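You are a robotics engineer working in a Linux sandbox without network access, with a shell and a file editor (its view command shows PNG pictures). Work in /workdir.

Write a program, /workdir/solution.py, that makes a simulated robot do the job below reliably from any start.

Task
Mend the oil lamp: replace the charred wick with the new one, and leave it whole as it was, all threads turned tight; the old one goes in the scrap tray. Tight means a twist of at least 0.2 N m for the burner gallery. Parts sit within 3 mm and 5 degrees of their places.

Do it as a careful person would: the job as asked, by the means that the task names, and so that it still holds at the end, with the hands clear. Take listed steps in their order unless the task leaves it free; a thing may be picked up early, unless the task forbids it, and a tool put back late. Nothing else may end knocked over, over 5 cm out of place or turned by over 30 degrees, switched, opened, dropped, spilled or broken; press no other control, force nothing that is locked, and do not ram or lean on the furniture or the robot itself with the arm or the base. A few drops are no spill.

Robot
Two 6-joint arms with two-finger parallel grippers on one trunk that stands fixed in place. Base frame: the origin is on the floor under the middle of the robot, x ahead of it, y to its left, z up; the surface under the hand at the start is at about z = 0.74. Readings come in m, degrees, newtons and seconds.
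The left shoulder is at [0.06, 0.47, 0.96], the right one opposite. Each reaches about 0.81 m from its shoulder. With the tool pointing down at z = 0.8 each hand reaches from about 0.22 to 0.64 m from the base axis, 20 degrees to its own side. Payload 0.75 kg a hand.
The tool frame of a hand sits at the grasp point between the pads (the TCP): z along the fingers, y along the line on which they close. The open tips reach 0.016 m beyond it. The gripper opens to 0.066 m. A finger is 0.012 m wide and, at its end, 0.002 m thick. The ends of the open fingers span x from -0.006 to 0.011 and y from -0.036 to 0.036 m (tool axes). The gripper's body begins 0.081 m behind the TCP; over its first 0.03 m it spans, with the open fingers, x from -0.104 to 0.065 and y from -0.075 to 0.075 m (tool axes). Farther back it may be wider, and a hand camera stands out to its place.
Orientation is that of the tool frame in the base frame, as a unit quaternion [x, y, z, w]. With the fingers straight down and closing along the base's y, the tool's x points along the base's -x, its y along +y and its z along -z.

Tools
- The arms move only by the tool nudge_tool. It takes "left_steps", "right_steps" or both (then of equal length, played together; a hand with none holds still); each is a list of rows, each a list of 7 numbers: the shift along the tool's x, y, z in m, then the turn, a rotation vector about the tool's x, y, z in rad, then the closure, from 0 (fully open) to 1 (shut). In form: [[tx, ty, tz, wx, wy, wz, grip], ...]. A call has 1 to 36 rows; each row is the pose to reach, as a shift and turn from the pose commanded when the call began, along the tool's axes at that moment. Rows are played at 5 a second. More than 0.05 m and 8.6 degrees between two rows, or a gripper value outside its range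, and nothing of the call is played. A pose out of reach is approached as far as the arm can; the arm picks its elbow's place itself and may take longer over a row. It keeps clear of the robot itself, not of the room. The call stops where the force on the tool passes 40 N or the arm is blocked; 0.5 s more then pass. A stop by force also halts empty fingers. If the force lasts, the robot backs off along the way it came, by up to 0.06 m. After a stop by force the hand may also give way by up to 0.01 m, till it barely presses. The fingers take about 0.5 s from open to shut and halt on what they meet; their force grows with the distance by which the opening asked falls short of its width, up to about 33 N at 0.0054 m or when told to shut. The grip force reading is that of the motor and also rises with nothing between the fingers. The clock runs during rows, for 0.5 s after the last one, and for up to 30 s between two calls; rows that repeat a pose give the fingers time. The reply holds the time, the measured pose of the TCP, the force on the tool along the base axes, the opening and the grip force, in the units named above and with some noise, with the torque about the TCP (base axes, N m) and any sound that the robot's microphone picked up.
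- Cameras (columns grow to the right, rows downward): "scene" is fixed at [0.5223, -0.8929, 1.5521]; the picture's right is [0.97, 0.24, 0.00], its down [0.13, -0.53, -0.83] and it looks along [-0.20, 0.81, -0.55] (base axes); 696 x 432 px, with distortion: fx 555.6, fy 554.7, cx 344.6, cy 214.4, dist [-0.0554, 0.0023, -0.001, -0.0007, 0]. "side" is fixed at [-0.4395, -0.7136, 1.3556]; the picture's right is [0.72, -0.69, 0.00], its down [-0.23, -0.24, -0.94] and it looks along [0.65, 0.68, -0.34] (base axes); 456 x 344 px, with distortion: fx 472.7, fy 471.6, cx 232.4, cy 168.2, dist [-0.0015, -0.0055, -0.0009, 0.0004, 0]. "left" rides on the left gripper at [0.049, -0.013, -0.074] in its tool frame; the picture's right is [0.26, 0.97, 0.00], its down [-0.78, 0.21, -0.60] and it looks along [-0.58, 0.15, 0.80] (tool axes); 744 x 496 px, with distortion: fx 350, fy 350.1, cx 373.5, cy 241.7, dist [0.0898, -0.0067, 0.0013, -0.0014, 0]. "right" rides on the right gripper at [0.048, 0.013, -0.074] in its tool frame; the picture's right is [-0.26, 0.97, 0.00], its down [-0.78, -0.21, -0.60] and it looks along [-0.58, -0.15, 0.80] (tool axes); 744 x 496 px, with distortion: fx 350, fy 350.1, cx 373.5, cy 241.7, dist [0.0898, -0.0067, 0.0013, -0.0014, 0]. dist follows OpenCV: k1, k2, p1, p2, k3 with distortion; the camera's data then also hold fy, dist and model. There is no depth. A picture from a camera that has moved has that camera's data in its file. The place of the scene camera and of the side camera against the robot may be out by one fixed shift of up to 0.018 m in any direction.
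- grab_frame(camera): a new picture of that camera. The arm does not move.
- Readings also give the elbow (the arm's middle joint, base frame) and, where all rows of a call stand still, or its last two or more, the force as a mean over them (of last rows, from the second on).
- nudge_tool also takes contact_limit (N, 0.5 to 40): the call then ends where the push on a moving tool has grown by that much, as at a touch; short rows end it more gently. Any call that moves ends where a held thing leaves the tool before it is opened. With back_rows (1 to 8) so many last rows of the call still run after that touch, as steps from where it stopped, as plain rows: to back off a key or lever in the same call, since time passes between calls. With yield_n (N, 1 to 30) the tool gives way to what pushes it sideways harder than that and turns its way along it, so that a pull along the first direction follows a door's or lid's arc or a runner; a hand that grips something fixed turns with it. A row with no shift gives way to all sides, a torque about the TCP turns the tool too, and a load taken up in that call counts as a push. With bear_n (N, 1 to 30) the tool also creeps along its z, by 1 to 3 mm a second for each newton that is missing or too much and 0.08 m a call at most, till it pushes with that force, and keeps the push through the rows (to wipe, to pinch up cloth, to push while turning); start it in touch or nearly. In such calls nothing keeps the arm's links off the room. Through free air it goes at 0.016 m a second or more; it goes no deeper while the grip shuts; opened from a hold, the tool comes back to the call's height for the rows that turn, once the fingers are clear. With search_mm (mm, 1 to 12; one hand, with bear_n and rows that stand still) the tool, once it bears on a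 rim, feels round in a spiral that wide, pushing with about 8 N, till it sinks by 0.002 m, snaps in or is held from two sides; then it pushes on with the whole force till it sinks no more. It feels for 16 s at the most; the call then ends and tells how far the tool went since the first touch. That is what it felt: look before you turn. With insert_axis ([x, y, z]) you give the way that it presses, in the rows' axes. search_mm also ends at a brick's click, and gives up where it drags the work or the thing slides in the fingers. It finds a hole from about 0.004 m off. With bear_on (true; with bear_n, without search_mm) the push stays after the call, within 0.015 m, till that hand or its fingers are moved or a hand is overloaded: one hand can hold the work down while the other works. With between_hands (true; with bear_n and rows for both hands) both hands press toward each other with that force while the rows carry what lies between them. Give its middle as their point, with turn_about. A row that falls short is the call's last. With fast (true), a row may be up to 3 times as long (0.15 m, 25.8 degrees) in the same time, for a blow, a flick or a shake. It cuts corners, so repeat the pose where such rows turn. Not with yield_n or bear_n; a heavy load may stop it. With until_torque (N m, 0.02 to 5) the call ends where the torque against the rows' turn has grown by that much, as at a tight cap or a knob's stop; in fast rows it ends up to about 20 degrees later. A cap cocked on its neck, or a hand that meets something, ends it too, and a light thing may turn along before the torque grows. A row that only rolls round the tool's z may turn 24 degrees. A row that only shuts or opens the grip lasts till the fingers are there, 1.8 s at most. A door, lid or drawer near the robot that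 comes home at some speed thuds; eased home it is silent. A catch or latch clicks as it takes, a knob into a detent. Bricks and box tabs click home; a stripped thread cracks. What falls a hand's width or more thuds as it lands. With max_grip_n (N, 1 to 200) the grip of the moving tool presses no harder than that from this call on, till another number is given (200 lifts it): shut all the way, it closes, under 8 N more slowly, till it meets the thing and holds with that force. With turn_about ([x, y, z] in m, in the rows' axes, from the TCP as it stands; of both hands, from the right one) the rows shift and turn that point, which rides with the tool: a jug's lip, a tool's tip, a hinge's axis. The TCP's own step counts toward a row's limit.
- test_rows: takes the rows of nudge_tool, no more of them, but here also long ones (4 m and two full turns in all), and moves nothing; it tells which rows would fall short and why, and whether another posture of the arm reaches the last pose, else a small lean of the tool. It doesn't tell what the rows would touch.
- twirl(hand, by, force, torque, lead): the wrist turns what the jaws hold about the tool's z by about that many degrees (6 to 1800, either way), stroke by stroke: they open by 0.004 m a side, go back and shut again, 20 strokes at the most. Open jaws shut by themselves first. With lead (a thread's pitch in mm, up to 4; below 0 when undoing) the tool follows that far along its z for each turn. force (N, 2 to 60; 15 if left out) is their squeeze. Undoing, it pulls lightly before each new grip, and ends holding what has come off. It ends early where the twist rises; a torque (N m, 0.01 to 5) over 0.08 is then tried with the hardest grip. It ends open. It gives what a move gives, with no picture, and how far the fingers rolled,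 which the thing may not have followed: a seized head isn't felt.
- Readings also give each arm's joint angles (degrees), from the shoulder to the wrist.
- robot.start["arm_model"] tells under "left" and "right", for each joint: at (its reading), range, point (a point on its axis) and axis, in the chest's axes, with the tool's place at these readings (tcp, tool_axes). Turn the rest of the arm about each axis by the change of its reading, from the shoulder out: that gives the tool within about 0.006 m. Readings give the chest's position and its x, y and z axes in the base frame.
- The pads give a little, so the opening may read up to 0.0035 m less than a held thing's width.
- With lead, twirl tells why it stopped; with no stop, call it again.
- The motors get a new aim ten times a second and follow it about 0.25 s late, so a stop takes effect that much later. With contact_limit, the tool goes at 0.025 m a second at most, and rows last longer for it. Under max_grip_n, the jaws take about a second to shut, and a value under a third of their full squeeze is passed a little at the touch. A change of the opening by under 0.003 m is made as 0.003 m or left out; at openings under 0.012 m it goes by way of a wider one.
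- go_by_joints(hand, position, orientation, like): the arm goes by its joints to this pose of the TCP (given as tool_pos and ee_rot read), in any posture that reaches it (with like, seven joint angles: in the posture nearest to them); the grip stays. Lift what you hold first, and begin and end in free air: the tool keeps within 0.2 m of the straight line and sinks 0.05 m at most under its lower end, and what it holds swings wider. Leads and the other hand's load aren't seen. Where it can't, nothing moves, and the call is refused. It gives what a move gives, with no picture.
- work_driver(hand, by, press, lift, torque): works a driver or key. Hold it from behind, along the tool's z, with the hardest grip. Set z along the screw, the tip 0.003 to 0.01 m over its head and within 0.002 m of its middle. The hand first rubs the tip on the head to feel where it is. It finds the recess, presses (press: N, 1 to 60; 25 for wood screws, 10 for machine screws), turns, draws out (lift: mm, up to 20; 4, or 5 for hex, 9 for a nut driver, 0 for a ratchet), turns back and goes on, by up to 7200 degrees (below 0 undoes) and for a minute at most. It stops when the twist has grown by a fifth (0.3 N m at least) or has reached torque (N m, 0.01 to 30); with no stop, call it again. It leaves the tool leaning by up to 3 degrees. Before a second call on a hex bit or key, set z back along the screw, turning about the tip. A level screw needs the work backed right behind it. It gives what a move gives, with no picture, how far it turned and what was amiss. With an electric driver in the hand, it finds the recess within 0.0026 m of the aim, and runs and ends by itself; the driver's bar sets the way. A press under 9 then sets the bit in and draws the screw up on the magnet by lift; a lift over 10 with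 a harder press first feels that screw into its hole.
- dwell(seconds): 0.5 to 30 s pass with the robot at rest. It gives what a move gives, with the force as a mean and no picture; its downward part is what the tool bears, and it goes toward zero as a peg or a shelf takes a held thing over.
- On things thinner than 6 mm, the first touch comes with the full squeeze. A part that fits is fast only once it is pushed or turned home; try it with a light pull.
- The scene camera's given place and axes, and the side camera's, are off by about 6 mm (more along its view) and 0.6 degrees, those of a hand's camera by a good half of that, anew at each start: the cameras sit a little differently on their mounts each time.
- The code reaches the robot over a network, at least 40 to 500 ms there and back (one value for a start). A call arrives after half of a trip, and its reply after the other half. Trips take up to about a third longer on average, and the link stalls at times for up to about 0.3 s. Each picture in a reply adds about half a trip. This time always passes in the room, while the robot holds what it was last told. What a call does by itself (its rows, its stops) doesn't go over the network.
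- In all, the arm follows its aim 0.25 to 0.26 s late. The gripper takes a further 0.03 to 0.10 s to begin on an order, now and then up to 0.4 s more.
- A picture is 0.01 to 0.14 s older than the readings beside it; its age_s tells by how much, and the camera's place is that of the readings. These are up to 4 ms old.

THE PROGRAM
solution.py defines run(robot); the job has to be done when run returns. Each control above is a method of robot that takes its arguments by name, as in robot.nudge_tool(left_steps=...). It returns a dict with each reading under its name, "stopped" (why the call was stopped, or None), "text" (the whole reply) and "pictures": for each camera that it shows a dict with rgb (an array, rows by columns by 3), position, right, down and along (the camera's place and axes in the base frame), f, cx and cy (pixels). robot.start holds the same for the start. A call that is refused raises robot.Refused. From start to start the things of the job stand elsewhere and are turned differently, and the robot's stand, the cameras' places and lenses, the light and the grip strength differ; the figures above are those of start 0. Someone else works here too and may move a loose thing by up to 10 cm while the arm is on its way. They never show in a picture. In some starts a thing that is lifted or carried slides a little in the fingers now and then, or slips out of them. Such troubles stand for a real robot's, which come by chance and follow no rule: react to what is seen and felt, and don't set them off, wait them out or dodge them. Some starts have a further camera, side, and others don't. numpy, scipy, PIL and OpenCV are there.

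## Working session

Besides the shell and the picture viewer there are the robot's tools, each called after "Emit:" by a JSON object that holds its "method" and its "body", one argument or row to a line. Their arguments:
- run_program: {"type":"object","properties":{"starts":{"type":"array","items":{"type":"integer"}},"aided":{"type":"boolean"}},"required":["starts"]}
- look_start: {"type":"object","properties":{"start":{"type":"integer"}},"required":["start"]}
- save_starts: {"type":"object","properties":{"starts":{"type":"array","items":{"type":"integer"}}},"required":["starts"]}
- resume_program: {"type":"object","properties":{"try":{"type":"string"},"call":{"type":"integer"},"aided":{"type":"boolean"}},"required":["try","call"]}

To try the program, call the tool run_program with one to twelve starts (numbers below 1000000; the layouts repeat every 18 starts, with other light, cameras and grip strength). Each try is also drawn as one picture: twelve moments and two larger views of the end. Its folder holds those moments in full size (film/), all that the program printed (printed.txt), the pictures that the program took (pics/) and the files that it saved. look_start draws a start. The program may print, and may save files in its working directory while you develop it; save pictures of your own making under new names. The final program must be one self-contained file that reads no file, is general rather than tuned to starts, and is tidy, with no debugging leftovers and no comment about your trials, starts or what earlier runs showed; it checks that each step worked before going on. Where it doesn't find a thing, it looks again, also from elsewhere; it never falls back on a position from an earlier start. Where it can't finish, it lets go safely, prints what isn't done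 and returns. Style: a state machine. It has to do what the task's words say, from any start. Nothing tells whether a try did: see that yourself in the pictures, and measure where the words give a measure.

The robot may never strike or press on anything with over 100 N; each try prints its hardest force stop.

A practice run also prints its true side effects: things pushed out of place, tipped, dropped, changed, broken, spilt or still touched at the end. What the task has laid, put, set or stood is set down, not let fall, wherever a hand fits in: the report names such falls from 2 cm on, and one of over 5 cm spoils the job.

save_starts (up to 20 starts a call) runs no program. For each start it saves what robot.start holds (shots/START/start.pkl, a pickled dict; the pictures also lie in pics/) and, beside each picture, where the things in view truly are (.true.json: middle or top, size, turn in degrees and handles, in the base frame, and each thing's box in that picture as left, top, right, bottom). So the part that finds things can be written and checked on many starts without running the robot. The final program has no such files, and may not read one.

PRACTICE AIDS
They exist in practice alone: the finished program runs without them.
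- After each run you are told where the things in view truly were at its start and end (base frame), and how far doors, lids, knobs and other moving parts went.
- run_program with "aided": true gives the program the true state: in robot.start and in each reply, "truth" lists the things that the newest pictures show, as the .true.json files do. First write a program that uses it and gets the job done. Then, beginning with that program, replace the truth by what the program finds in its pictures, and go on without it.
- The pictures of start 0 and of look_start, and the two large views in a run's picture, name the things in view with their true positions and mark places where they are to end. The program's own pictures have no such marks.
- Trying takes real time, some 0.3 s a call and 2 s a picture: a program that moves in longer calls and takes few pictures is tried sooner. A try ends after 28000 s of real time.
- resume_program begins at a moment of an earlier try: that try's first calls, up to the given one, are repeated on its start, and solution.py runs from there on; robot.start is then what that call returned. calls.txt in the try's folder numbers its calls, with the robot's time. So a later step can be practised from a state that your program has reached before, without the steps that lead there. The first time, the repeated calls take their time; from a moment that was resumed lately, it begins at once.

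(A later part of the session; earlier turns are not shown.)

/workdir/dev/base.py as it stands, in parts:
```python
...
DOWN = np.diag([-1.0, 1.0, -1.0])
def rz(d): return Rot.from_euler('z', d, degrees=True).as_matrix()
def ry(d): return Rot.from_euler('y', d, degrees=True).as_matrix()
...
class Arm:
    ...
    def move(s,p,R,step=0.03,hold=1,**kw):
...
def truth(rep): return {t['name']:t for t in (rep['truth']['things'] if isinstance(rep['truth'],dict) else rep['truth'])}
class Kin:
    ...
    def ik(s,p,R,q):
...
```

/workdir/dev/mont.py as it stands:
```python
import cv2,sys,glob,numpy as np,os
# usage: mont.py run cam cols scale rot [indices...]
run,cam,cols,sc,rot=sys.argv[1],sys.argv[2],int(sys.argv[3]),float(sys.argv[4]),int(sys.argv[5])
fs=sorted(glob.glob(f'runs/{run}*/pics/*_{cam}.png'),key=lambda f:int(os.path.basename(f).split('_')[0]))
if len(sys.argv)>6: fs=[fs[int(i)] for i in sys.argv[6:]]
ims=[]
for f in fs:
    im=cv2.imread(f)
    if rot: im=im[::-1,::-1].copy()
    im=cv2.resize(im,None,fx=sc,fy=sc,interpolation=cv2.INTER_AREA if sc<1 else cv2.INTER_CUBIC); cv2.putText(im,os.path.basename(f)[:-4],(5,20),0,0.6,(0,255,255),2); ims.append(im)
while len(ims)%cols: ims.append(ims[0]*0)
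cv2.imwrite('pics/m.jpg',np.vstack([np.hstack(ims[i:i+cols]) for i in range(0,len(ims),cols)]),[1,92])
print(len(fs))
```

View /workdir/pics/m1.jpg

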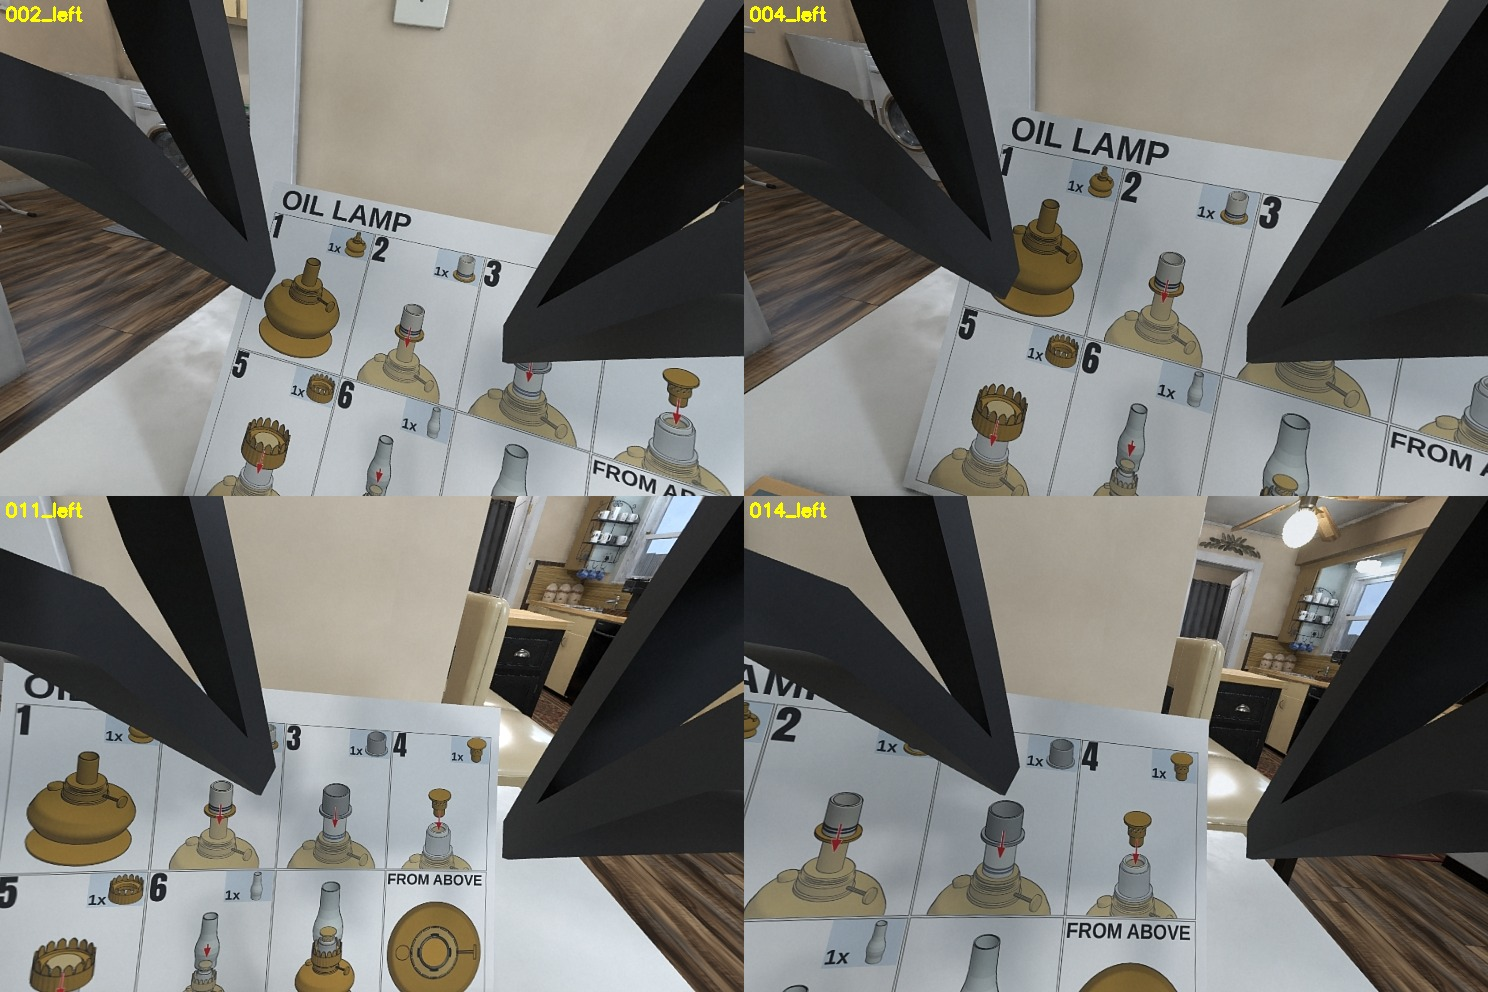

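View /workdir/pics/m.jpg

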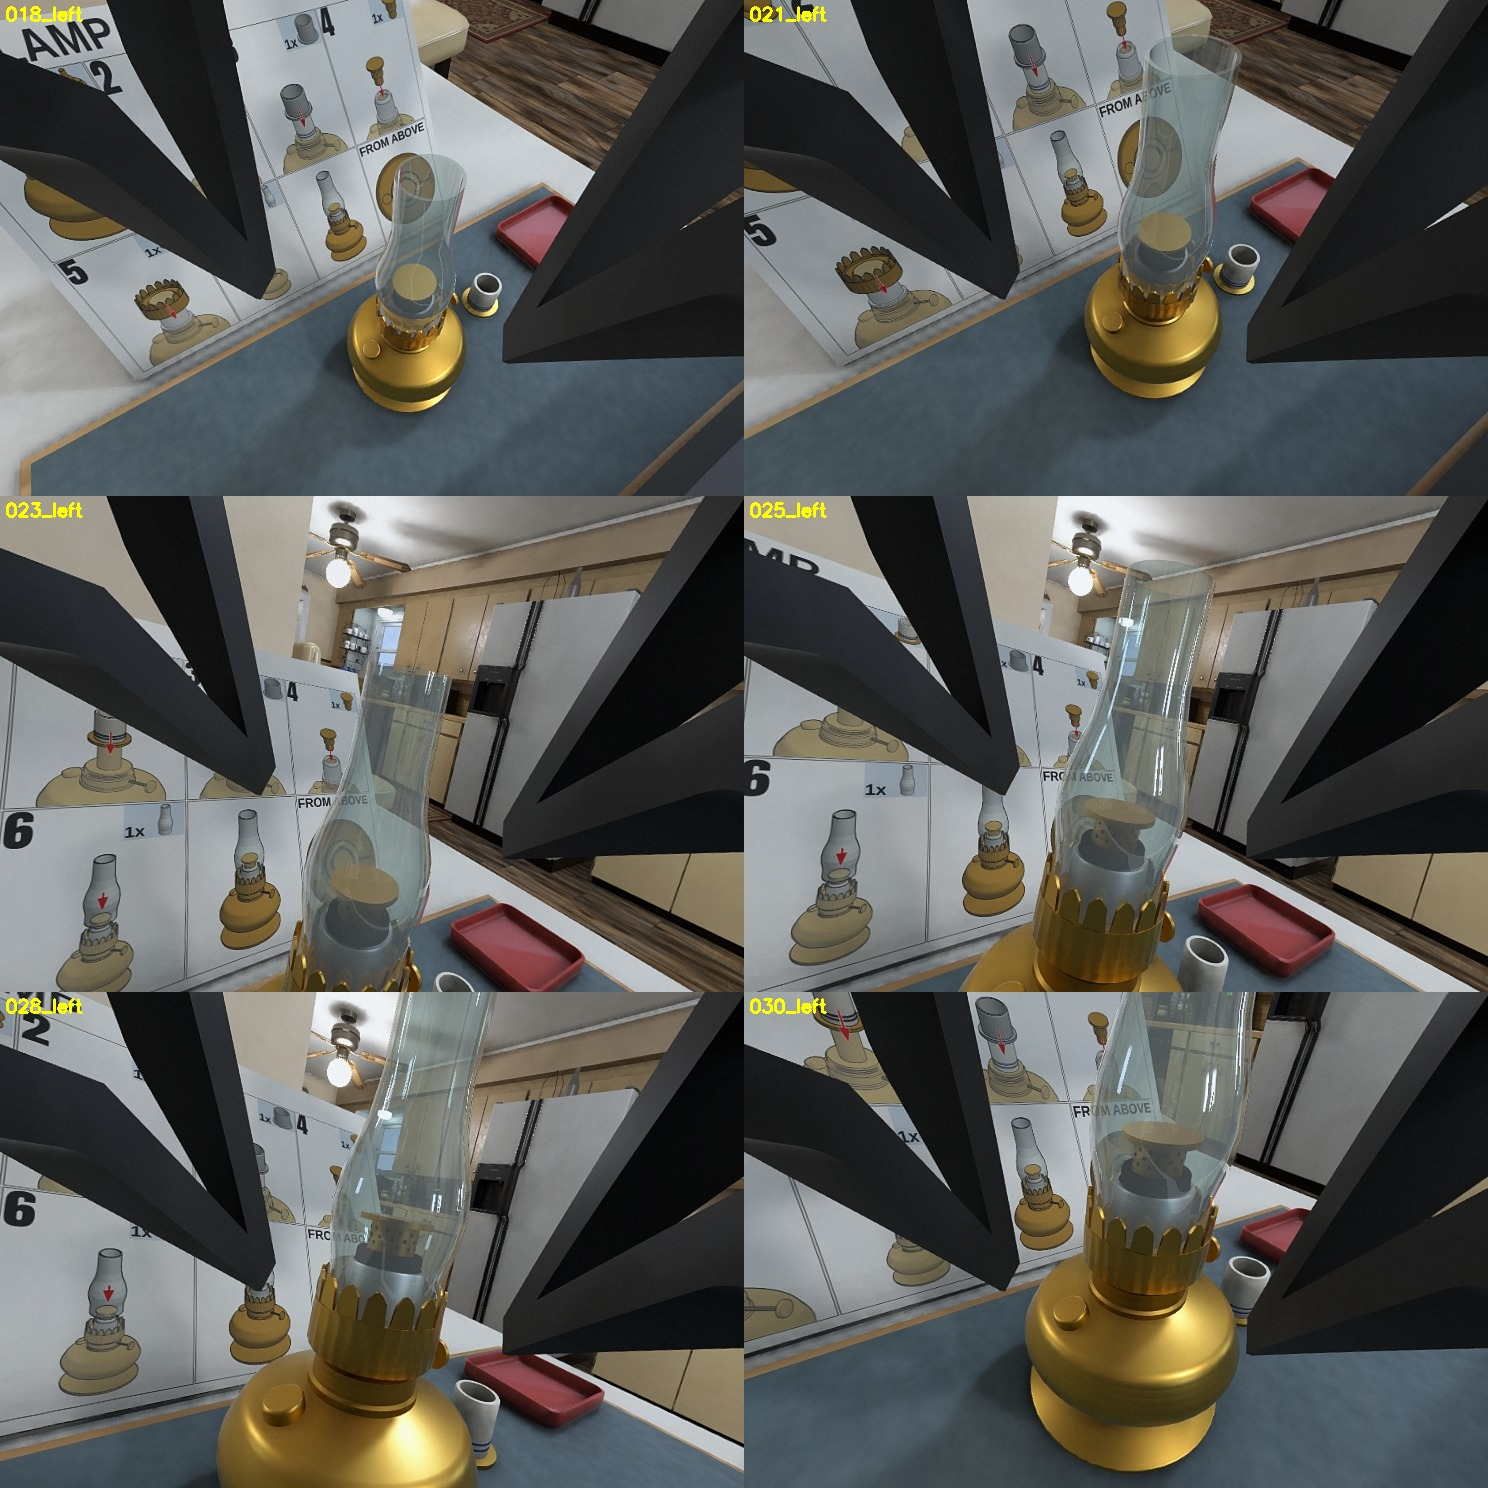

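```bash
cd /workdir; cat > dev/vis.py <<'E'
import numpy as np, cv2, pickle
from scipy.spatial.transform import Rotation as Rot
np.set_printoptions(precision=4, suppress=True, linewidth=160)
def camR(p): return Rot.from_matrix(np.array([p['right'],p['down'],p['along']]).T).as_matrix()
def proj(p,X,R=None,t=None):
    R=camR(p) if R is None else R; t=np.array(p['position']) if t is None else t
    c=(np.asarray(X)-t)@R; z=np.maximum(c[:,2],1e-3); x=c[:,0]/z; y=c[:,1]/z; k1,k2,p1,p2,k3=p['dist']; r=x*x+y*y
    g=1+r*(k1+r*(k2+r*k3)); u=x*g+2*p1*x*y+p2*(r+2*x*x); v=y*g+p1*(r+2*y*y)+2*p2*x*y
    o=np.c_[u*p['f']+p['cx'],v*p['fy']+p['cy']]; o[(c[:,2]<0.01)|(r>2.5)]=-1e4
    return o
def circ(c,r,n=90):
    a=np.linspace(0,2*np.pi,n,endpoint=False); return np.array(c)+r*np.c_[np.cos(a),np.sin(a),0*a]
def dots(im,uv,col,s=1):
    for u,v in uv:
        if -5<u<2000 and -5<v<2000: cv2.circle(im,(int((u+.5)*s*16-8),int((v+.5)*s*16-8)),16,col,-1,cv2.LINE_AA,4)
E
cat > /tmp/t.py <<'E'
exec(open('dev/vis.py').read())
log=pickle.load(open('runs/003_start0/log.pkl','rb'))
ims=[]
for i in (7,8,10,12):
    rep,f=log[i]; p=f['pictures']['left']; im=p['rgb'][:,:,::-1].copy()
    if i==7: print({k:v for k,v in p.items() if k!='rgb'}); print(f['truth'])
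    B=np.array([[0.17,-0.205,.752],[0.47,-0.205,.752],[0.47,0.455,.752],[0.17,0.455,.752]])
    for a,b in zip(B,np.roll(B,1,0)): dots(im,proj(p,np.linspace(a,b,100)),(0,0,255))
    for z,r in ((0.752,0.05),(0.795,0.0565),(0.839,0.029),(0.898,0.016),(0.996,0.019)): dots(im,proj(p,circ([0.36,0.125,z],r)),(0,255,0))
    dots(im,proj(p,circ([0.366,0.013,0.752],0.02)),(0,255,0))
    ims.append(im[::-1,::-1])
cv2.imwrite('pics/m.jpg',np.vstack([np.hstack(ims[:2]),np.hstack(ims[2:])]))
E
python3 /tmp/t.py
```

```text
{'position': array([0.2552, 0.2248, 1.1181]), 'right': array([0.5592, 0.8289, 0.0139]), 'down': array([ 0.6654, -0.4588,  0.5888]), 'along': array([ 0.4945, -0.32  , -0.8082]), 'f': 350.0, 'cx': 373.5, 'cy': 241.7, 'fy': 350.1, 'dist': array([ 0.0898, -0.0067,  0.0013, -0.0014,  0.    ]), 'model': 'radial', 'age_s': 0.05}
[{'name': 'new wick', 'centre': [0.366, 0.013, 0.772], 'size': [0.04, 0.04, 0.04], 'yaw': 107.0, 'tilt': 0, 'foot_top_z': [0.752, 0.792]}, {'name': 'wick tube', 'centre': [0.36, 0.125, 0.862], 'size': [0.042, 0.042, 0.031], 'yaw': -90.0, 'tilt': 0, 'foot_top_z': [0.847, 0.878]}, {'name': 'flame spreader', 'centre': [0.36, 0.125, 0.882], 'size': [0.032, 0.032, 0.032], 'yaw': -90.0, 'tilt': 0, 'foot_top_z': [0.866, 0.898]}, {'name': 'lamp chimney', 'centre': [0.36, 0.125, 0.926], 'size': [0.058, 0.058, 0.14], 'yaw': -90.0, 'tilt': 0, 'foot_top_z': [0.856, 0.996]}, {'name': 'burner gallery', 'centre': [0.36, 0.125, 0.856], 'size': [0.058, 0.058, 0.033], 'yaw': -90.0, 'tilt': 0, 'foot_top_z': [0.839, 0.872]}, {'name': 'charred wick', 'centre': [0.36, 0.125, 0.864], 'size': [0.04, 0.04, 0.04], 'yaw': -90.0, 'tilt': 0, 'foot_top_z': [0.844, 0.884]}, {'name': 'lamp scrap', 'top': [0.39, -0.125, 0.756], 'size': [0.104, 0.084], 'yaw': -90.0}, {'name': 'oil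 lamp', 'centre': [0.36, 0.125, 0.816], 'size': [0.113, 0.113, 0.128], 'yaw': -90.0, 'tilt': 0, 'foot_top_z': [0.752, 0.88]}, {'name': 'parts board', 'centre': [0.32, 0.125, 0.746], 'size': [0.66, 0.3, 0.012], 'yaw': -90.0, 'tilt': 0, 'foot_top_z': [0.74, 0.752]}, {'name': 'scrap tray', 'centre': [0.39, -0.125, 0.761], 'size': [0.11, 0.09, 0.018], 'yaw': -90.0, 'tilt': 0, 'foot_top_z': [0.752, 0.77]}, {'name': 'leaflet', 'centre': [0.589, 0.157, 0.873], 'size': [0.42, 0.193, 0.265], 'yaw': -89.0, 'tilt': 0, 'foot_top_z': [0.74, 1.005]}]
```

View /workdir/pics/m.jpg

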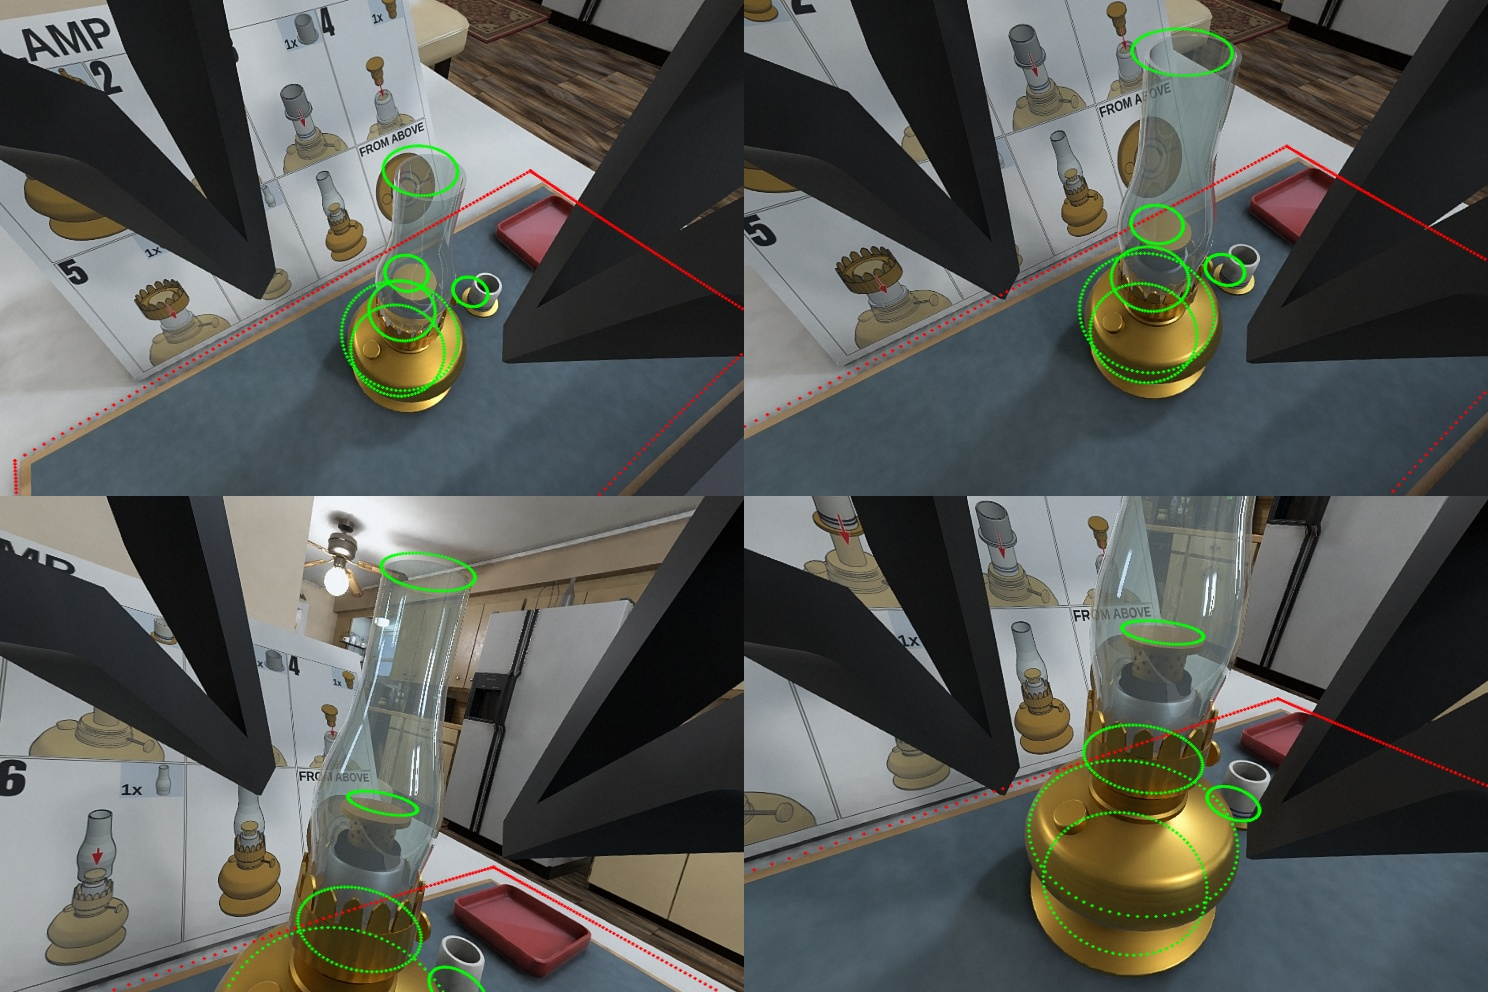

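```bash
cd /workdir; python3 -c "
import cv2,numpy as np
a=cv2.imread('runs/003_start0/pics/028_left.png')[::-1,::-1]; b=cv2.imread('runs/003_start0/pics/030_left.png')[::-1,::-1]
a=cv2.resize(a[190:490,270:520],None,fx=3.5,fy=3.5,interpolation=cv2.INTER_CUBIC); b=cv2.resize(b[110:410,290:540],None,fx=3.5,fy=3.5,interpolation=cv2.INTER_CUBIC)
cv2.imwrite('pics/m.jpg',np.hstack([a,b]),[1,95])"
```

```text
(no output)
```

View /workdir/pics/m.jpg

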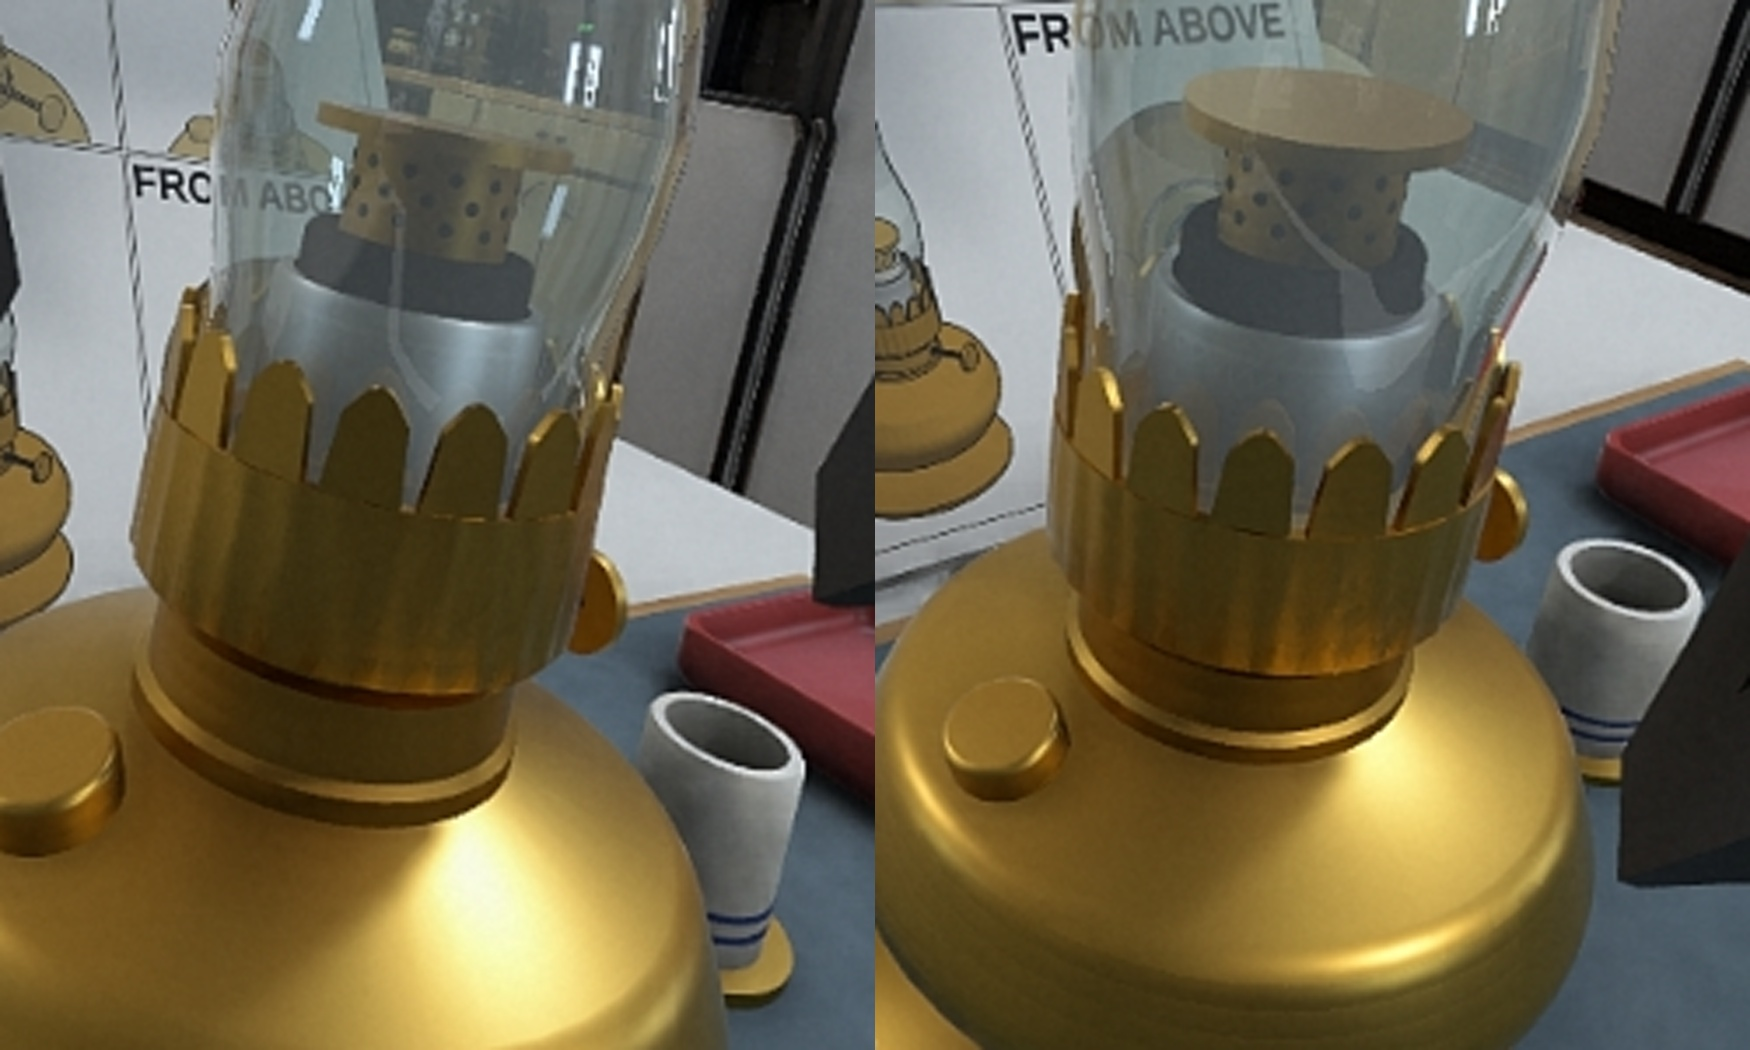

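```bash
cd /workdir; cat > dev/e1.py <<'E'
def run(robot):
    T=truth(robot.start)
    L=np.array(T['oil lamp']['centre']); L[2]=0
    rng=np.random.default_rng(1); Z=np.array([0,0,1.])
    log=[]
    for h,N in (('left',26),('right',10)):
        a=Arm(robot,h); k=Kin(robot.start,h)
        if h=='right': a.last=last
        n=0; p=a.cp.copy(); home=(a.cp.copy(),a.cR.copy())
        while n<N:
            az=rng.uniform(-120,-10) if h=='left' else rng.uniform(30,110)
            d=rng.uniform(0.0,0.25); z=rng.uniform(0.83,1.06); tilt=rng.choice([0,0,0,-10,15,30]); roll=rng.uniform(-20,20)
            P=L-d*rz(az)[:,0]+z*Z; R=rz(az+roll)@ry(-tilt)@DOWN
            ok=P[0]>L[0]-0.13 and P[0]<L[0]+0.06 and P[0]>0.27 and (d>0.15 or z>1.035 or (d>0.10 and z>0.95))
            for s in np.linspace(0,1,12):
                Q=p+(P-p)*s; dd=np.linalg.norm((Q-L)[:2]); ok&=(dd>0.145 or Q[2]>1.03 or (dd>0.095 and Q[2]>0.945))
            q,e=k.ik(P,R,k.at)
            if not ok or e>1e-3 or q[2]<35: continue
            a.move(P,R,hold=2); p=P; n+=1
            f=robot.grab_frame(camera=h); log.append((h,a.cp.copy(),a.cR.copy(),a.last,f))
        a.move([p[0],p[1],1.06],a.cR); a.move(home[0]+[-0.04,0.08 if h=='left' else 0,0],home[1]); last=a.last
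    pickle.dump((robot.start,log),open('log.pkl','wb'))
E
sed -i 's/^        print(s.h,.t./        if VERB: print(s.h,"t"/; s/^DOWN = /VERB=0\nDOWN = /' dev/base.py; cat dev/base.py dev/e1.py > solution.py; grep -n VERB solution.py | cut -c1-80
```

```text
4:VERB=0
29:        if VERB: print(s.h,"t",s.last['time'],'cmd',s.cp,'err',mp-s.cp,np.deg
```

Emit:
{"method": "run_program", "body": {
  "starts": [0,4,8],
  "aided": true
}}

```text
start 0: the program ran to its end; ended at 99 s after 76 calls; force stops 0; side effects: none; picture: runs/004_start0/film.png
truly, at the start (base frame, m): new wick middle [0.366, 0.013, 0.772], turned 107.0 degrees; wick tube middle [0.36, 0.125, 0.862], turned -90.0 degrees; flame spreader middle [0.36, 0.125, 0.882], turned -90.0 degrees; lamp chimney middle [0.36, 0.125, 0.926], turned -90.0 degrees; burner gallery middle [0.36, 0.125, 0.856], turned -90.0 degrees; charred wick middle [0.36, 0.125, 0.864], turned -90.0 degrees; lamp scrap top [0.39, -0.125, 0.756], turned -90.0 degrees; oil lamp middle [0.36, 0.125, 0.816], turned -90.0 degrees; scrap tray middle [0.39, -0.125, 0.761], turned -90.0 degrees; leaflet middle [0.589, 0.157, 0.873], turned -89.0 degrees; parts board middle [0.32, 0.125, 0.746], turned -90.0 degrees
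truly, at the end (base frame, m): new wick middle [0.366, 0.013, 0.772], turned 107.0 degrees; wick tube middle [0.36, 0.125, 0.862], turned -90.0 degrees; flame spreader middle [0.36, 0.125, 0.882], turned -90.0 degrees; lamp chimney middle [0.36, 0.125, 0.926], turned -90.0 degrees; burner gallery middle [0.36, 0.125, 0.856], turned -90.0 degrees; charred wick middle [0.36, 0.125, 0.864], turned -90.0 degrees; lamp scrap top [0.39, -0.125, 0.756], turned -90.0 degrees; oil lamp middle [0.36, 0.125, 0.816], turned -90.0 degrees; scrap tray middle [0.39, -0.125, 0.761], turned -90.0 degrees; parts board middle [0.32, 0.125, 0.746], turned -90.0 degrees; leaflet middle [0.589, 0.157, 0.873], turned -89.0 degrees

start 4: the program ran to its end; ended at 105 s after 76 calls; force stops 0; side effects: none; picture: runs/004_start4/film.png
truly, at the start (base frame, m): new wick middle [0.392, 0.012, 0.772], turned -46.0 degrees; wick tube middle [0.46, 0.125, 0.862], turned -90.0 degrees; flame spreader middle [0.46, 0.125, 0.882], turned -90.0 degrees; lamp chimney middle [0.46, 0.125, 0.926], turned -90.0 degrees; burner gallery middle [0.46, 0.125, 0.856], turned -90.0 degrees; charred wick middle [0.46, 0.125, 0.864], turned -90.0 degrees; lamp scrap top [0.409, -0.086, 0.756], turned -171.0 degrees; scrap tray middle [0.409, -0.086, 0.761], turned -171.0 degrees; oil lamp middle [0.46, 0.125, 0.816], turned -90.0 degrees; parts board middle [0.42, 0.125, 0.746], turned -90.0 degrees; leaflet middle [0.685, 0.136, 0.873], turned -90.0 degrees
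truly, at the end (base frame, m): new wick middle [0.392, 0.012, 0.772], turned -46.0 degrees; wick tube middle [0.46, 0.125, 0.862], turned -90.0 degrees; flame spreader middle [0.46, 0.125, 0.882], turned -90.0 degrees; lamp chimney middle [0.46, 0.125, 0.926], turned -90.0 degrees; burner gallery middle [0.46, 0.125, 0.856], turned -90.0 degrees; charred wick middle [0.46, 0.125, 0.864], turned -90.0 degrees; lamp scrap top [0.409, -0.086, 0.756], turned -171.0 degrees; scrap tray middle [0.409, -0.086, 0.761], turned -171.0 degrees; oil lamp middle [0.46, 0.125, 0.816], turned -90.0 degrees; parts board middle [0.42, 0.125, 0.746], turned -90.0 degrees

start 8: the program ran to its end; ended at 104 s after 76 calls; force stops 0; side effects: none; picture: runs/004_start8/film.png
truly, at the start (base frame, m): new wick middle [0.36, 0.025, 0.772], turned -90.0 degrees; wick tube middle [0.41, 0.175, 0.862], turned -90.0 degrees; flame spreader middle [0.41, 0.175, 0.882], turned -90.0 degrees; lamp chimney middle [0.41, 0.175, 0.926], turned -90.0 degrees; burner gallery middle [0.41, 0.175, 0.856], turned -90.0 degrees; charred wick middle [0.41, 0.175, 0.864], turned -90.0 degrees; lamp scrap top [0.44, -0.075, 0.756], turned -90.0 degrees; oil lamp middle [0.41, 0.175, 0.816], turned -90.0 degrees; scrap tray middle [0.44, -0.075, 0.761], turned -90.0 degrees; parts board middle [0.37, 0.175, 0.746], turned -90.0 degrees; leaflet middle [0.647, 0.093, 0.873], turned -91.0 degrees
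truly, at the end (base frame, m): new wick middle [0.36, 0.025, 0.772], turned -90.0 degrees; wick tube middle [0.41, 0.175, 0.862], turned -90.0 degrees; flame spreader middle [0.41, 0.175, 0.882], turned -90.0 degrees; lamp chimney middle [0.41, 0.175, 0.926], turned -90.0 degrees; burner gallery middle [0.41, 0.175, 0.856], turned -90.0 degrees; charred wick middle [0.41, 0.175, 0.864], turned -90.0 degrees; lamp scrap top [0.44, -0.075, 0.756], turned -90.0 degrees; scrap tray middle [0.44, -0.075, 0.761], turned -90.0 degrees; oil lamp middle [0.41, 0.175, 0.816], turned -90.0 degrees; parts board middle [0.37, 0.175, 0.746], turned -90.0 degrees
```

```bash
cd /workdir; python3 dev/mont.py 004_start4 left 5 0.45 1 1 2 3 4 5 6 7 8 9 10 11 12 13 14 15 16 17 18 19 20; df -h . | tail -1; du -sh runs
```

```text
20
/dev/vda        252G  1.7G   80G   3% /
238M	runs
```

View /workdir/pics/m.jpg

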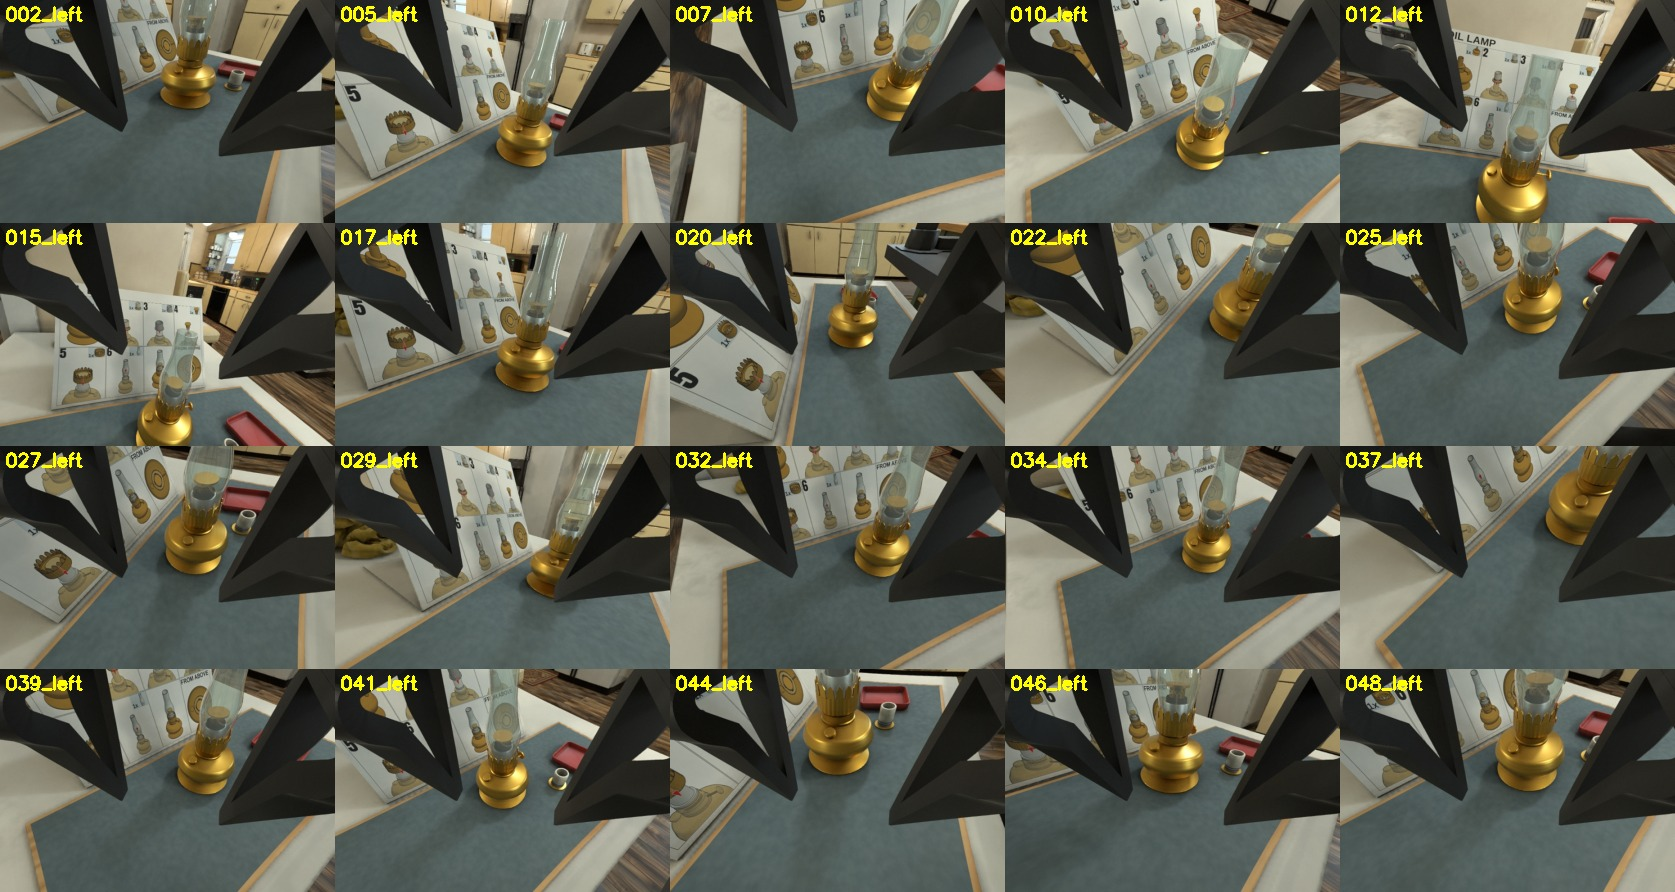

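```bash
cd /workdir; cat >> dev/vis.py <<'E'
def mat(v): return Rot.from_rotvec(v).as_matrix()
def rv(R): return Rot.from_matrix(R).as_rotvec()
def samp(img,uv):
    return cv2.remap(img,uv[...,0].astype(np.float32),uv[...,1].astype(np.float32),cv2.INTER_LINEAR,borderMode=cv2.BORDER_REPLICATE)
class Pic:
    def __init__(s,p):
        s.p=p; s.R=camR(p); s.t=np.array(p['position'],float)
        s.img=cv2.GaussianBlur(p['rgb'].astype(np.float32),(0,0),0.6)
        r,g,b=np.moveaxis(s.img,2,0); s.yel=(r-b)/(r+g+b+30); s.lum=(r+g+b)/3
    def proj(s,X,R=None,t=None): return proj(s.p,X,s.R if R is None else R,s.t if t is None else t)
def frames(pic,X,T,O):
    uv=pic.proj(X); t=pic.proj(X+1e-4*T)-uv; n=np.c_[t[:,1],-t[:,0]]; n/=np.linalg.norm(n,axis=1)[:,None]+1e-12
    n*=np.sign(np.sum(n*(pic.proj(X+1e-4*O)-uv),1))[:,None]
    H,W=pic.yel.shape; ok=(uv[:,0]>3)&(uv[:,0]<W-4)&(uv[:,1]>3)&(uv[:,1]<H-4)
    return uv,n,ok
def find(pic,uv,n,half,sig,thr=0.12):
    s=np.arange(-half-2,half+2.01,0.5); P=uv[:,None]+n[:,None]*s[None,:,None]
    y=samp(pic.yel,P); I=samp(pic.img,P)
    dy=y[:,:-8]-y[:,8:]; g=np.linalg.norm(I[:,5:-3]-I[:,3:-5],axis=2); s=s[4:-4]
    sc=np.clip(dy/thr-0.5,0,1)*np.sqrt(g)*np.exp(-0.5*(s/sig)**2)*(samp(pic.lum,P)[:,8:]>38)
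    pk=np.zeros(g.shape,bool); pk[:,1:-1]=(g[:,1:-1]>=g[:,:-2])&(g[:,1:-1]>g[:,2:]); sc*=pk
    k=np.clip(sc.argmax(1),1,len(s)-2); i=np.arange(len(uv)); a,b,c=g[i,k-1],g[i,k],g[i,k+1]
    d=s[k]+0.25*(a-c)/np.minimum(a-2*b+c,-1e-6)
    return d,sc[i,k]>0.3
def board_pts(c,inset,z,n=120):
    hx,hy=0.15-inset,0.33-inset; C=np.array([[-hx,-hy,0],[hx,-hy,0],[hx,hy,0],[-hx,hy,0]])+[c[0],c[1],z]; X=[];T=[];O=[]
    for a,b in zip(C,np.roll(C,-1,0)):
        m=int(np.linalg.norm(b-a)/0.005); t=(b-a)/np.linalg.norm(b-a)
        X.append(np.linspace(a+0.004*t,b-0.004*t,m)); T.append(np.tile(t,(m,1))); O.append(np.tile(np.cross([0,0,1],t),(m,1)))
    return np.vstack(X),np.vstack(T),np.vstack(O)
def coarse(pic,X,T,O,rng=50):
    uv,n,ok=frames(pic,X,T,O); uv,n=uv[ok],n[ok]
    y=cv2.GaussianBlur(pic.yel,(0,0),1.5); best=(-1,None)
    g=np.arange(-rng,rng+1,2.); d=np.stack(np.meshgrid(g,g),-1).reshape(-1,2); R0=pic.R
    sc=[]
    c=(X[ok]-pic.t)@pic.R
    J=np.stack([(pic.proj(X[ok],R0@mat(w))-uv) for w in np.eye(3)[:2]/350],0)
    P=uv[None]+np.einsum('dk,knc->dnc',d,J)
    sc=np.clip(samp(y,P-2*n)-samp(y,P+2*n),0,0.2).sum(1)
    pic.R=R0@mat(np.r_[d[sc.argmax()],0]/350)
def fit(pic,gen,sched=((12,8),(8,5),(5,3),(3,1.5),(3,1),(2,1))):
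    R0,t0=pic.R.copy(),pic.t.copy()
    for half,sig in sched:
        X,T,O=gen(pic); uv,n,ok=frames(pic,X,T,O); X,uv,n=X[ok],uv[ok],n[ok]
        d,ok=find(pic,uv,n,half,sig); X,n=X[ok],n[ok]; m=uv[ok]+n*d[ok,None]
        for it in range(3):
            uv=pic.proj(X); r=np.sum((m-uv)*n,1)
            J=np.array([np.sum((pic.proj(X,mat(e[3:])@pic.R,pic.t+e[:3])-uv)*n,1)/1e-5 for e in np.eye(6)*1e-5]).T
            w=1/(1+(r/(0.4*sig))**2); Pi=np.diag([1/0.01**2]*3+[1/0.05**2]*3)*max(1,sig**2)
            H=J.T@(J*w[:,None])+Pi; x=np.linalg.solve(H,J.T@(w*r)-Pi@np.r_[pic.t-t0,rv(pic.R@R0.T)])
            pic.t=pic.t+x[:3]; pic.R=mat(x[3:])@pic.R
    return dict(m=m,r=r,cov=np.linalg.inv(H),X=X,n=n)
E
cat > /tmp/t.py <<'E'
exec(open('dev/vis.py').read())
import sys
out={}
for s in (0,4,8):
    st,log=pickle.load(open(f'runs/004_start{s}/log.pkl','rb'))
    T={t['name']:t for t in st['truth']}; B=T['parts board']['centre']; L=T['oil lamp']['centre']
    def gen(pic):
        X,T_,O=board_pts(B,0.008,0.752)
        a=np.linspace(0,2*np.pi,120); o=np.c_[np.cos(a),np.sin(a),0*a]; v=pic.t-L; v[2]=0; o=o[o@v/np.linalg.norm(v)>0.3]
        return X,T_,O
    ims=[];res=[]
    for i,(h,cp,cR,rep,f) in enumerate(log):
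        pic=Pic(f['pictures'][h]); R0,t0=pic.R.copy(),pic.t.copy()
        coarse(pic,*gen(pic)); o=fit(pic,gen)
        res.append((pic.R,pic.t,o['cov']))
        if s==4: print(i,h,(pic.t-t0)*1e3,np.degrees(rv(R0.T@pic.R)),len(o['r']),'%.2f'%np.median(abs(o['r'])),'sd',np.round(np.sqrt(np.diag(o['cov']))[:3]*1e3,1))
    out[s]=res
pickle.dump(out,open('dev/poses.pkl','wb'))
E
time python3 /tmp/t.py
```

```text
0 left [ 4.6957 -2.8075 10.0113] [-6.1066 -9.4054 -0.7259] 85 0.10 sd [7.4 5.2 4.8]
1 left [-6.7874 -0.0008  5.0887] [-0.5947  3.4425 -2.7072] 111 0.07 sd [ 7.7 10.   3.5]
2 left [-0.3483  0.0021  0.3008] [-4.4327 -8.2269 -1.0599] 52 0.06 sd [ 7.6 10.   6.2]
3 left [-4.0217  1.3917  6.6769] [ 1.2498  3.9976 -0.9513] 48 0.09 sd [7.9 9.7 2.7]
4 left [ 0.5596 -0.      0.624 ] [-0.4991  8.8507 -2.3277] 85 0.07 sd [ 9.5 10.   9.3]
5 left [ -7.2221   5.5552 -15.0009] [-2.2309  4.8348 -2.516 ] 127 0.08 sd [8.2 9.5 5.9]
6 left [-7.774   0.0001  5.872 ] [-0.7373  3.3304 -2.8922] 118 0.06 sd [ 6.7 10.   5.2]
7 left [-3.9508 -0.8748 -6.27  ] [-7.66    3.3793  0.1038] 107 0.08 sd [6.8 9.9 5.4]
8 left [-3.0954  0.0001 -1.4856] [-8.1931 -2.1756 -1.9253] 117 0.06 sd [ 8.3 10.   9.6]
9 left [ 0.1038 -0.0005  0.5505] [-7.0396 -6.2966 -0.2055] 53 0.07 sd [ 7.7 10.   5.6]
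10 left [-0.3729  0.1282 -0.525 ] [-8.2552 -2.4136 -1.0204] 101 0.05 sd [8.5 9.9 8.7]
11 left [-4.572   0.0734 -4.3695] [-7.9485 -7.7157 -2.5698] 114 0.07 sd [ 8.6 10.   8.7]
12 left [-1.9036 -0.0012  2.8059] [2.933  6.8042 0.3035] 59 0.06 sd [ 6.9 10.   5.7]
13 left [-10.0821   1.375    8.1842] [-1.8877  2.4046 -3.3499] 182 0.08 sd [0.9 0.9 0.9]
14 left [-0.5052  0.0467 -0.4329] [-8.4326 -3.8302 -0.998 ] 113 0.06 sd [8.5 9.9 8.9]
15 left [-0.4971 -0.332   0.2181] [-7.8421 -8.6198 -0.9092] 66 0.07 sd [9.2 9.8 9.2]
16 left [-9.1507  1.6735  2.8709] [ 0.4865  4.2216 -1.7726] 81 0.07 sd [1.  9.7 1.2]
17 left [-0.5115 -0.5076 -0.619 ] [-6.6704 -0.0731  0.38  ] 65 0.07 sd [5.3 9.8 1.4]
18 left [-3.3805  1.0156 -5.3903] [-4.4608 -1.6244 -0.8512] 62 0.15 sd [2.6 9.6 3.6]
19 left [-1.7706  0.015  -1.9903] [-7.7421 -6.5588  0.2648] 47 0.08 sd [8.4 9.8 7.1]
20 left [-0.0504 -0.6868 -2.814 ] [-7.863   0.6637 -0.3712] 95 0.12 sd [8.2 9.7 1.2]
21 left [-1.4786  0.369  -1.1453] [-6.1601  0.0579 -0.4   ] 116 0.06 sd [6.9 9.8 1.8]
22 left [-6.999  -1.7268 -6.1274] [-7.6473  2.0619 -1.9054] 97 0.13 sd [8.3 9.1 3.1]
23 left [-1.2827  0.0003 -0.9556] [-7.6498 -8.344  -1.8814] 89 0.06 sd [ 9.2 10.   9.6]
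24 left [-5.2934  0.6736 -3.5728] [-7.8612 -1.7089 -0.9996] 120 0.07 sd [6.4 6.8 7.2]
25 left [-0.6116  0.2627 -1.0163] [-6.6567  3.0181 -0.7289] 114 0.08 sd [ 7.2 10.   9.3]
26 right [-0.4451  0.0003  0.7335] [-1.4139  0.5385 -0.455 ] 111 0.07 sd [ 7.  10.   5.2]
27 right [ 1.6477 -0.0029 -3.3237] [-0.9663 -0.3475 -1.0809] 111 0.08 sd [ 8.2 10.   0.2]
28 right [ 0.6281  0.0004 -1.5759] [-1.2926  0.3971 -0.5239] 120 0.08 sd [ 8.2 10.   2.4]
29 right [-0.9049  0.2639 -0.1443] [-0.8639  1.244   0.1283] 104 0.07 sd [6.2 4.7 4.4]
30 right [-6.5274  5.3317 -3.0143] [-1.8159 -0.0724 -0.6743] 153 0.08 sd [2.2 1.1 1.5]
31 right [-3.5653  0.7226  0.0037] [-1.4556  1.1435 -0.1786] 110 0.10 sd [3.6 7.3 3.6]
32 right [ 0.1173 -1.539  -2.5557] [-1.2749 -0.2353 -0.9032] 99 0.07 sd [7.6 5.8 1. ]
33 right [ 0.2606 -0.0015 -4.6311] [-0.7758 -0.6392 -1.2489] 190 0.08 sd [ 8.  10.   3.4]
34 right [-0.0768 -0.0007 -0.1705] [-0.6526  8.1917  0.1636] 52 0.14 sd [ 9.7 10.   8.6]
35 right [-2.6664  0.0022  1.6445] [-1.182   1.2167 -0.0781] 107 0.07 sd [ 5.3 10.   6.7]
real	0m2.908s
user	0m3.077s
sys	0m0.299s
```

```bash
cd /workdir; cat > /tmp/t.py <<'E'
exec(open('dev/vis.py').read())
st,log=pickle.load(open(f'runs/004_start4/log.pkl','rb'))
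T={t['name']:t for t in st['truth']}; B=T['parts board']['centre']; L=T['oil lamp']['centre']
ims=[]
for i in (0,1,13,16):
    h,cp,cR,rep,f=log[i]; pic=Pic(f['pictures'][h]); im=pic.p['rgb'][:,:,::-1].copy()
    X,T_,O=board_pts(B,0.008,0.752); dots(im,pic.proj(X),(0,0,255)); coarse(pic,X,T_,O); dots(im,pic.proj(X),(0,255,0))
    ims.append(im[::-1,::-1])
ims[1]=cv2.cvtColor(np.clip(128+400*pic.yel,0,255).astype(np.uint8),cv2.COLOR_GRAY2BGR)[::-1,::-1]
cv2.imwrite('pics/m.jpg',np.vstack([np.hstack(ims[:2]),np.hstack(ims[2:])]))
E
python3 /tmp/t.py
```

```text
(no output)
```

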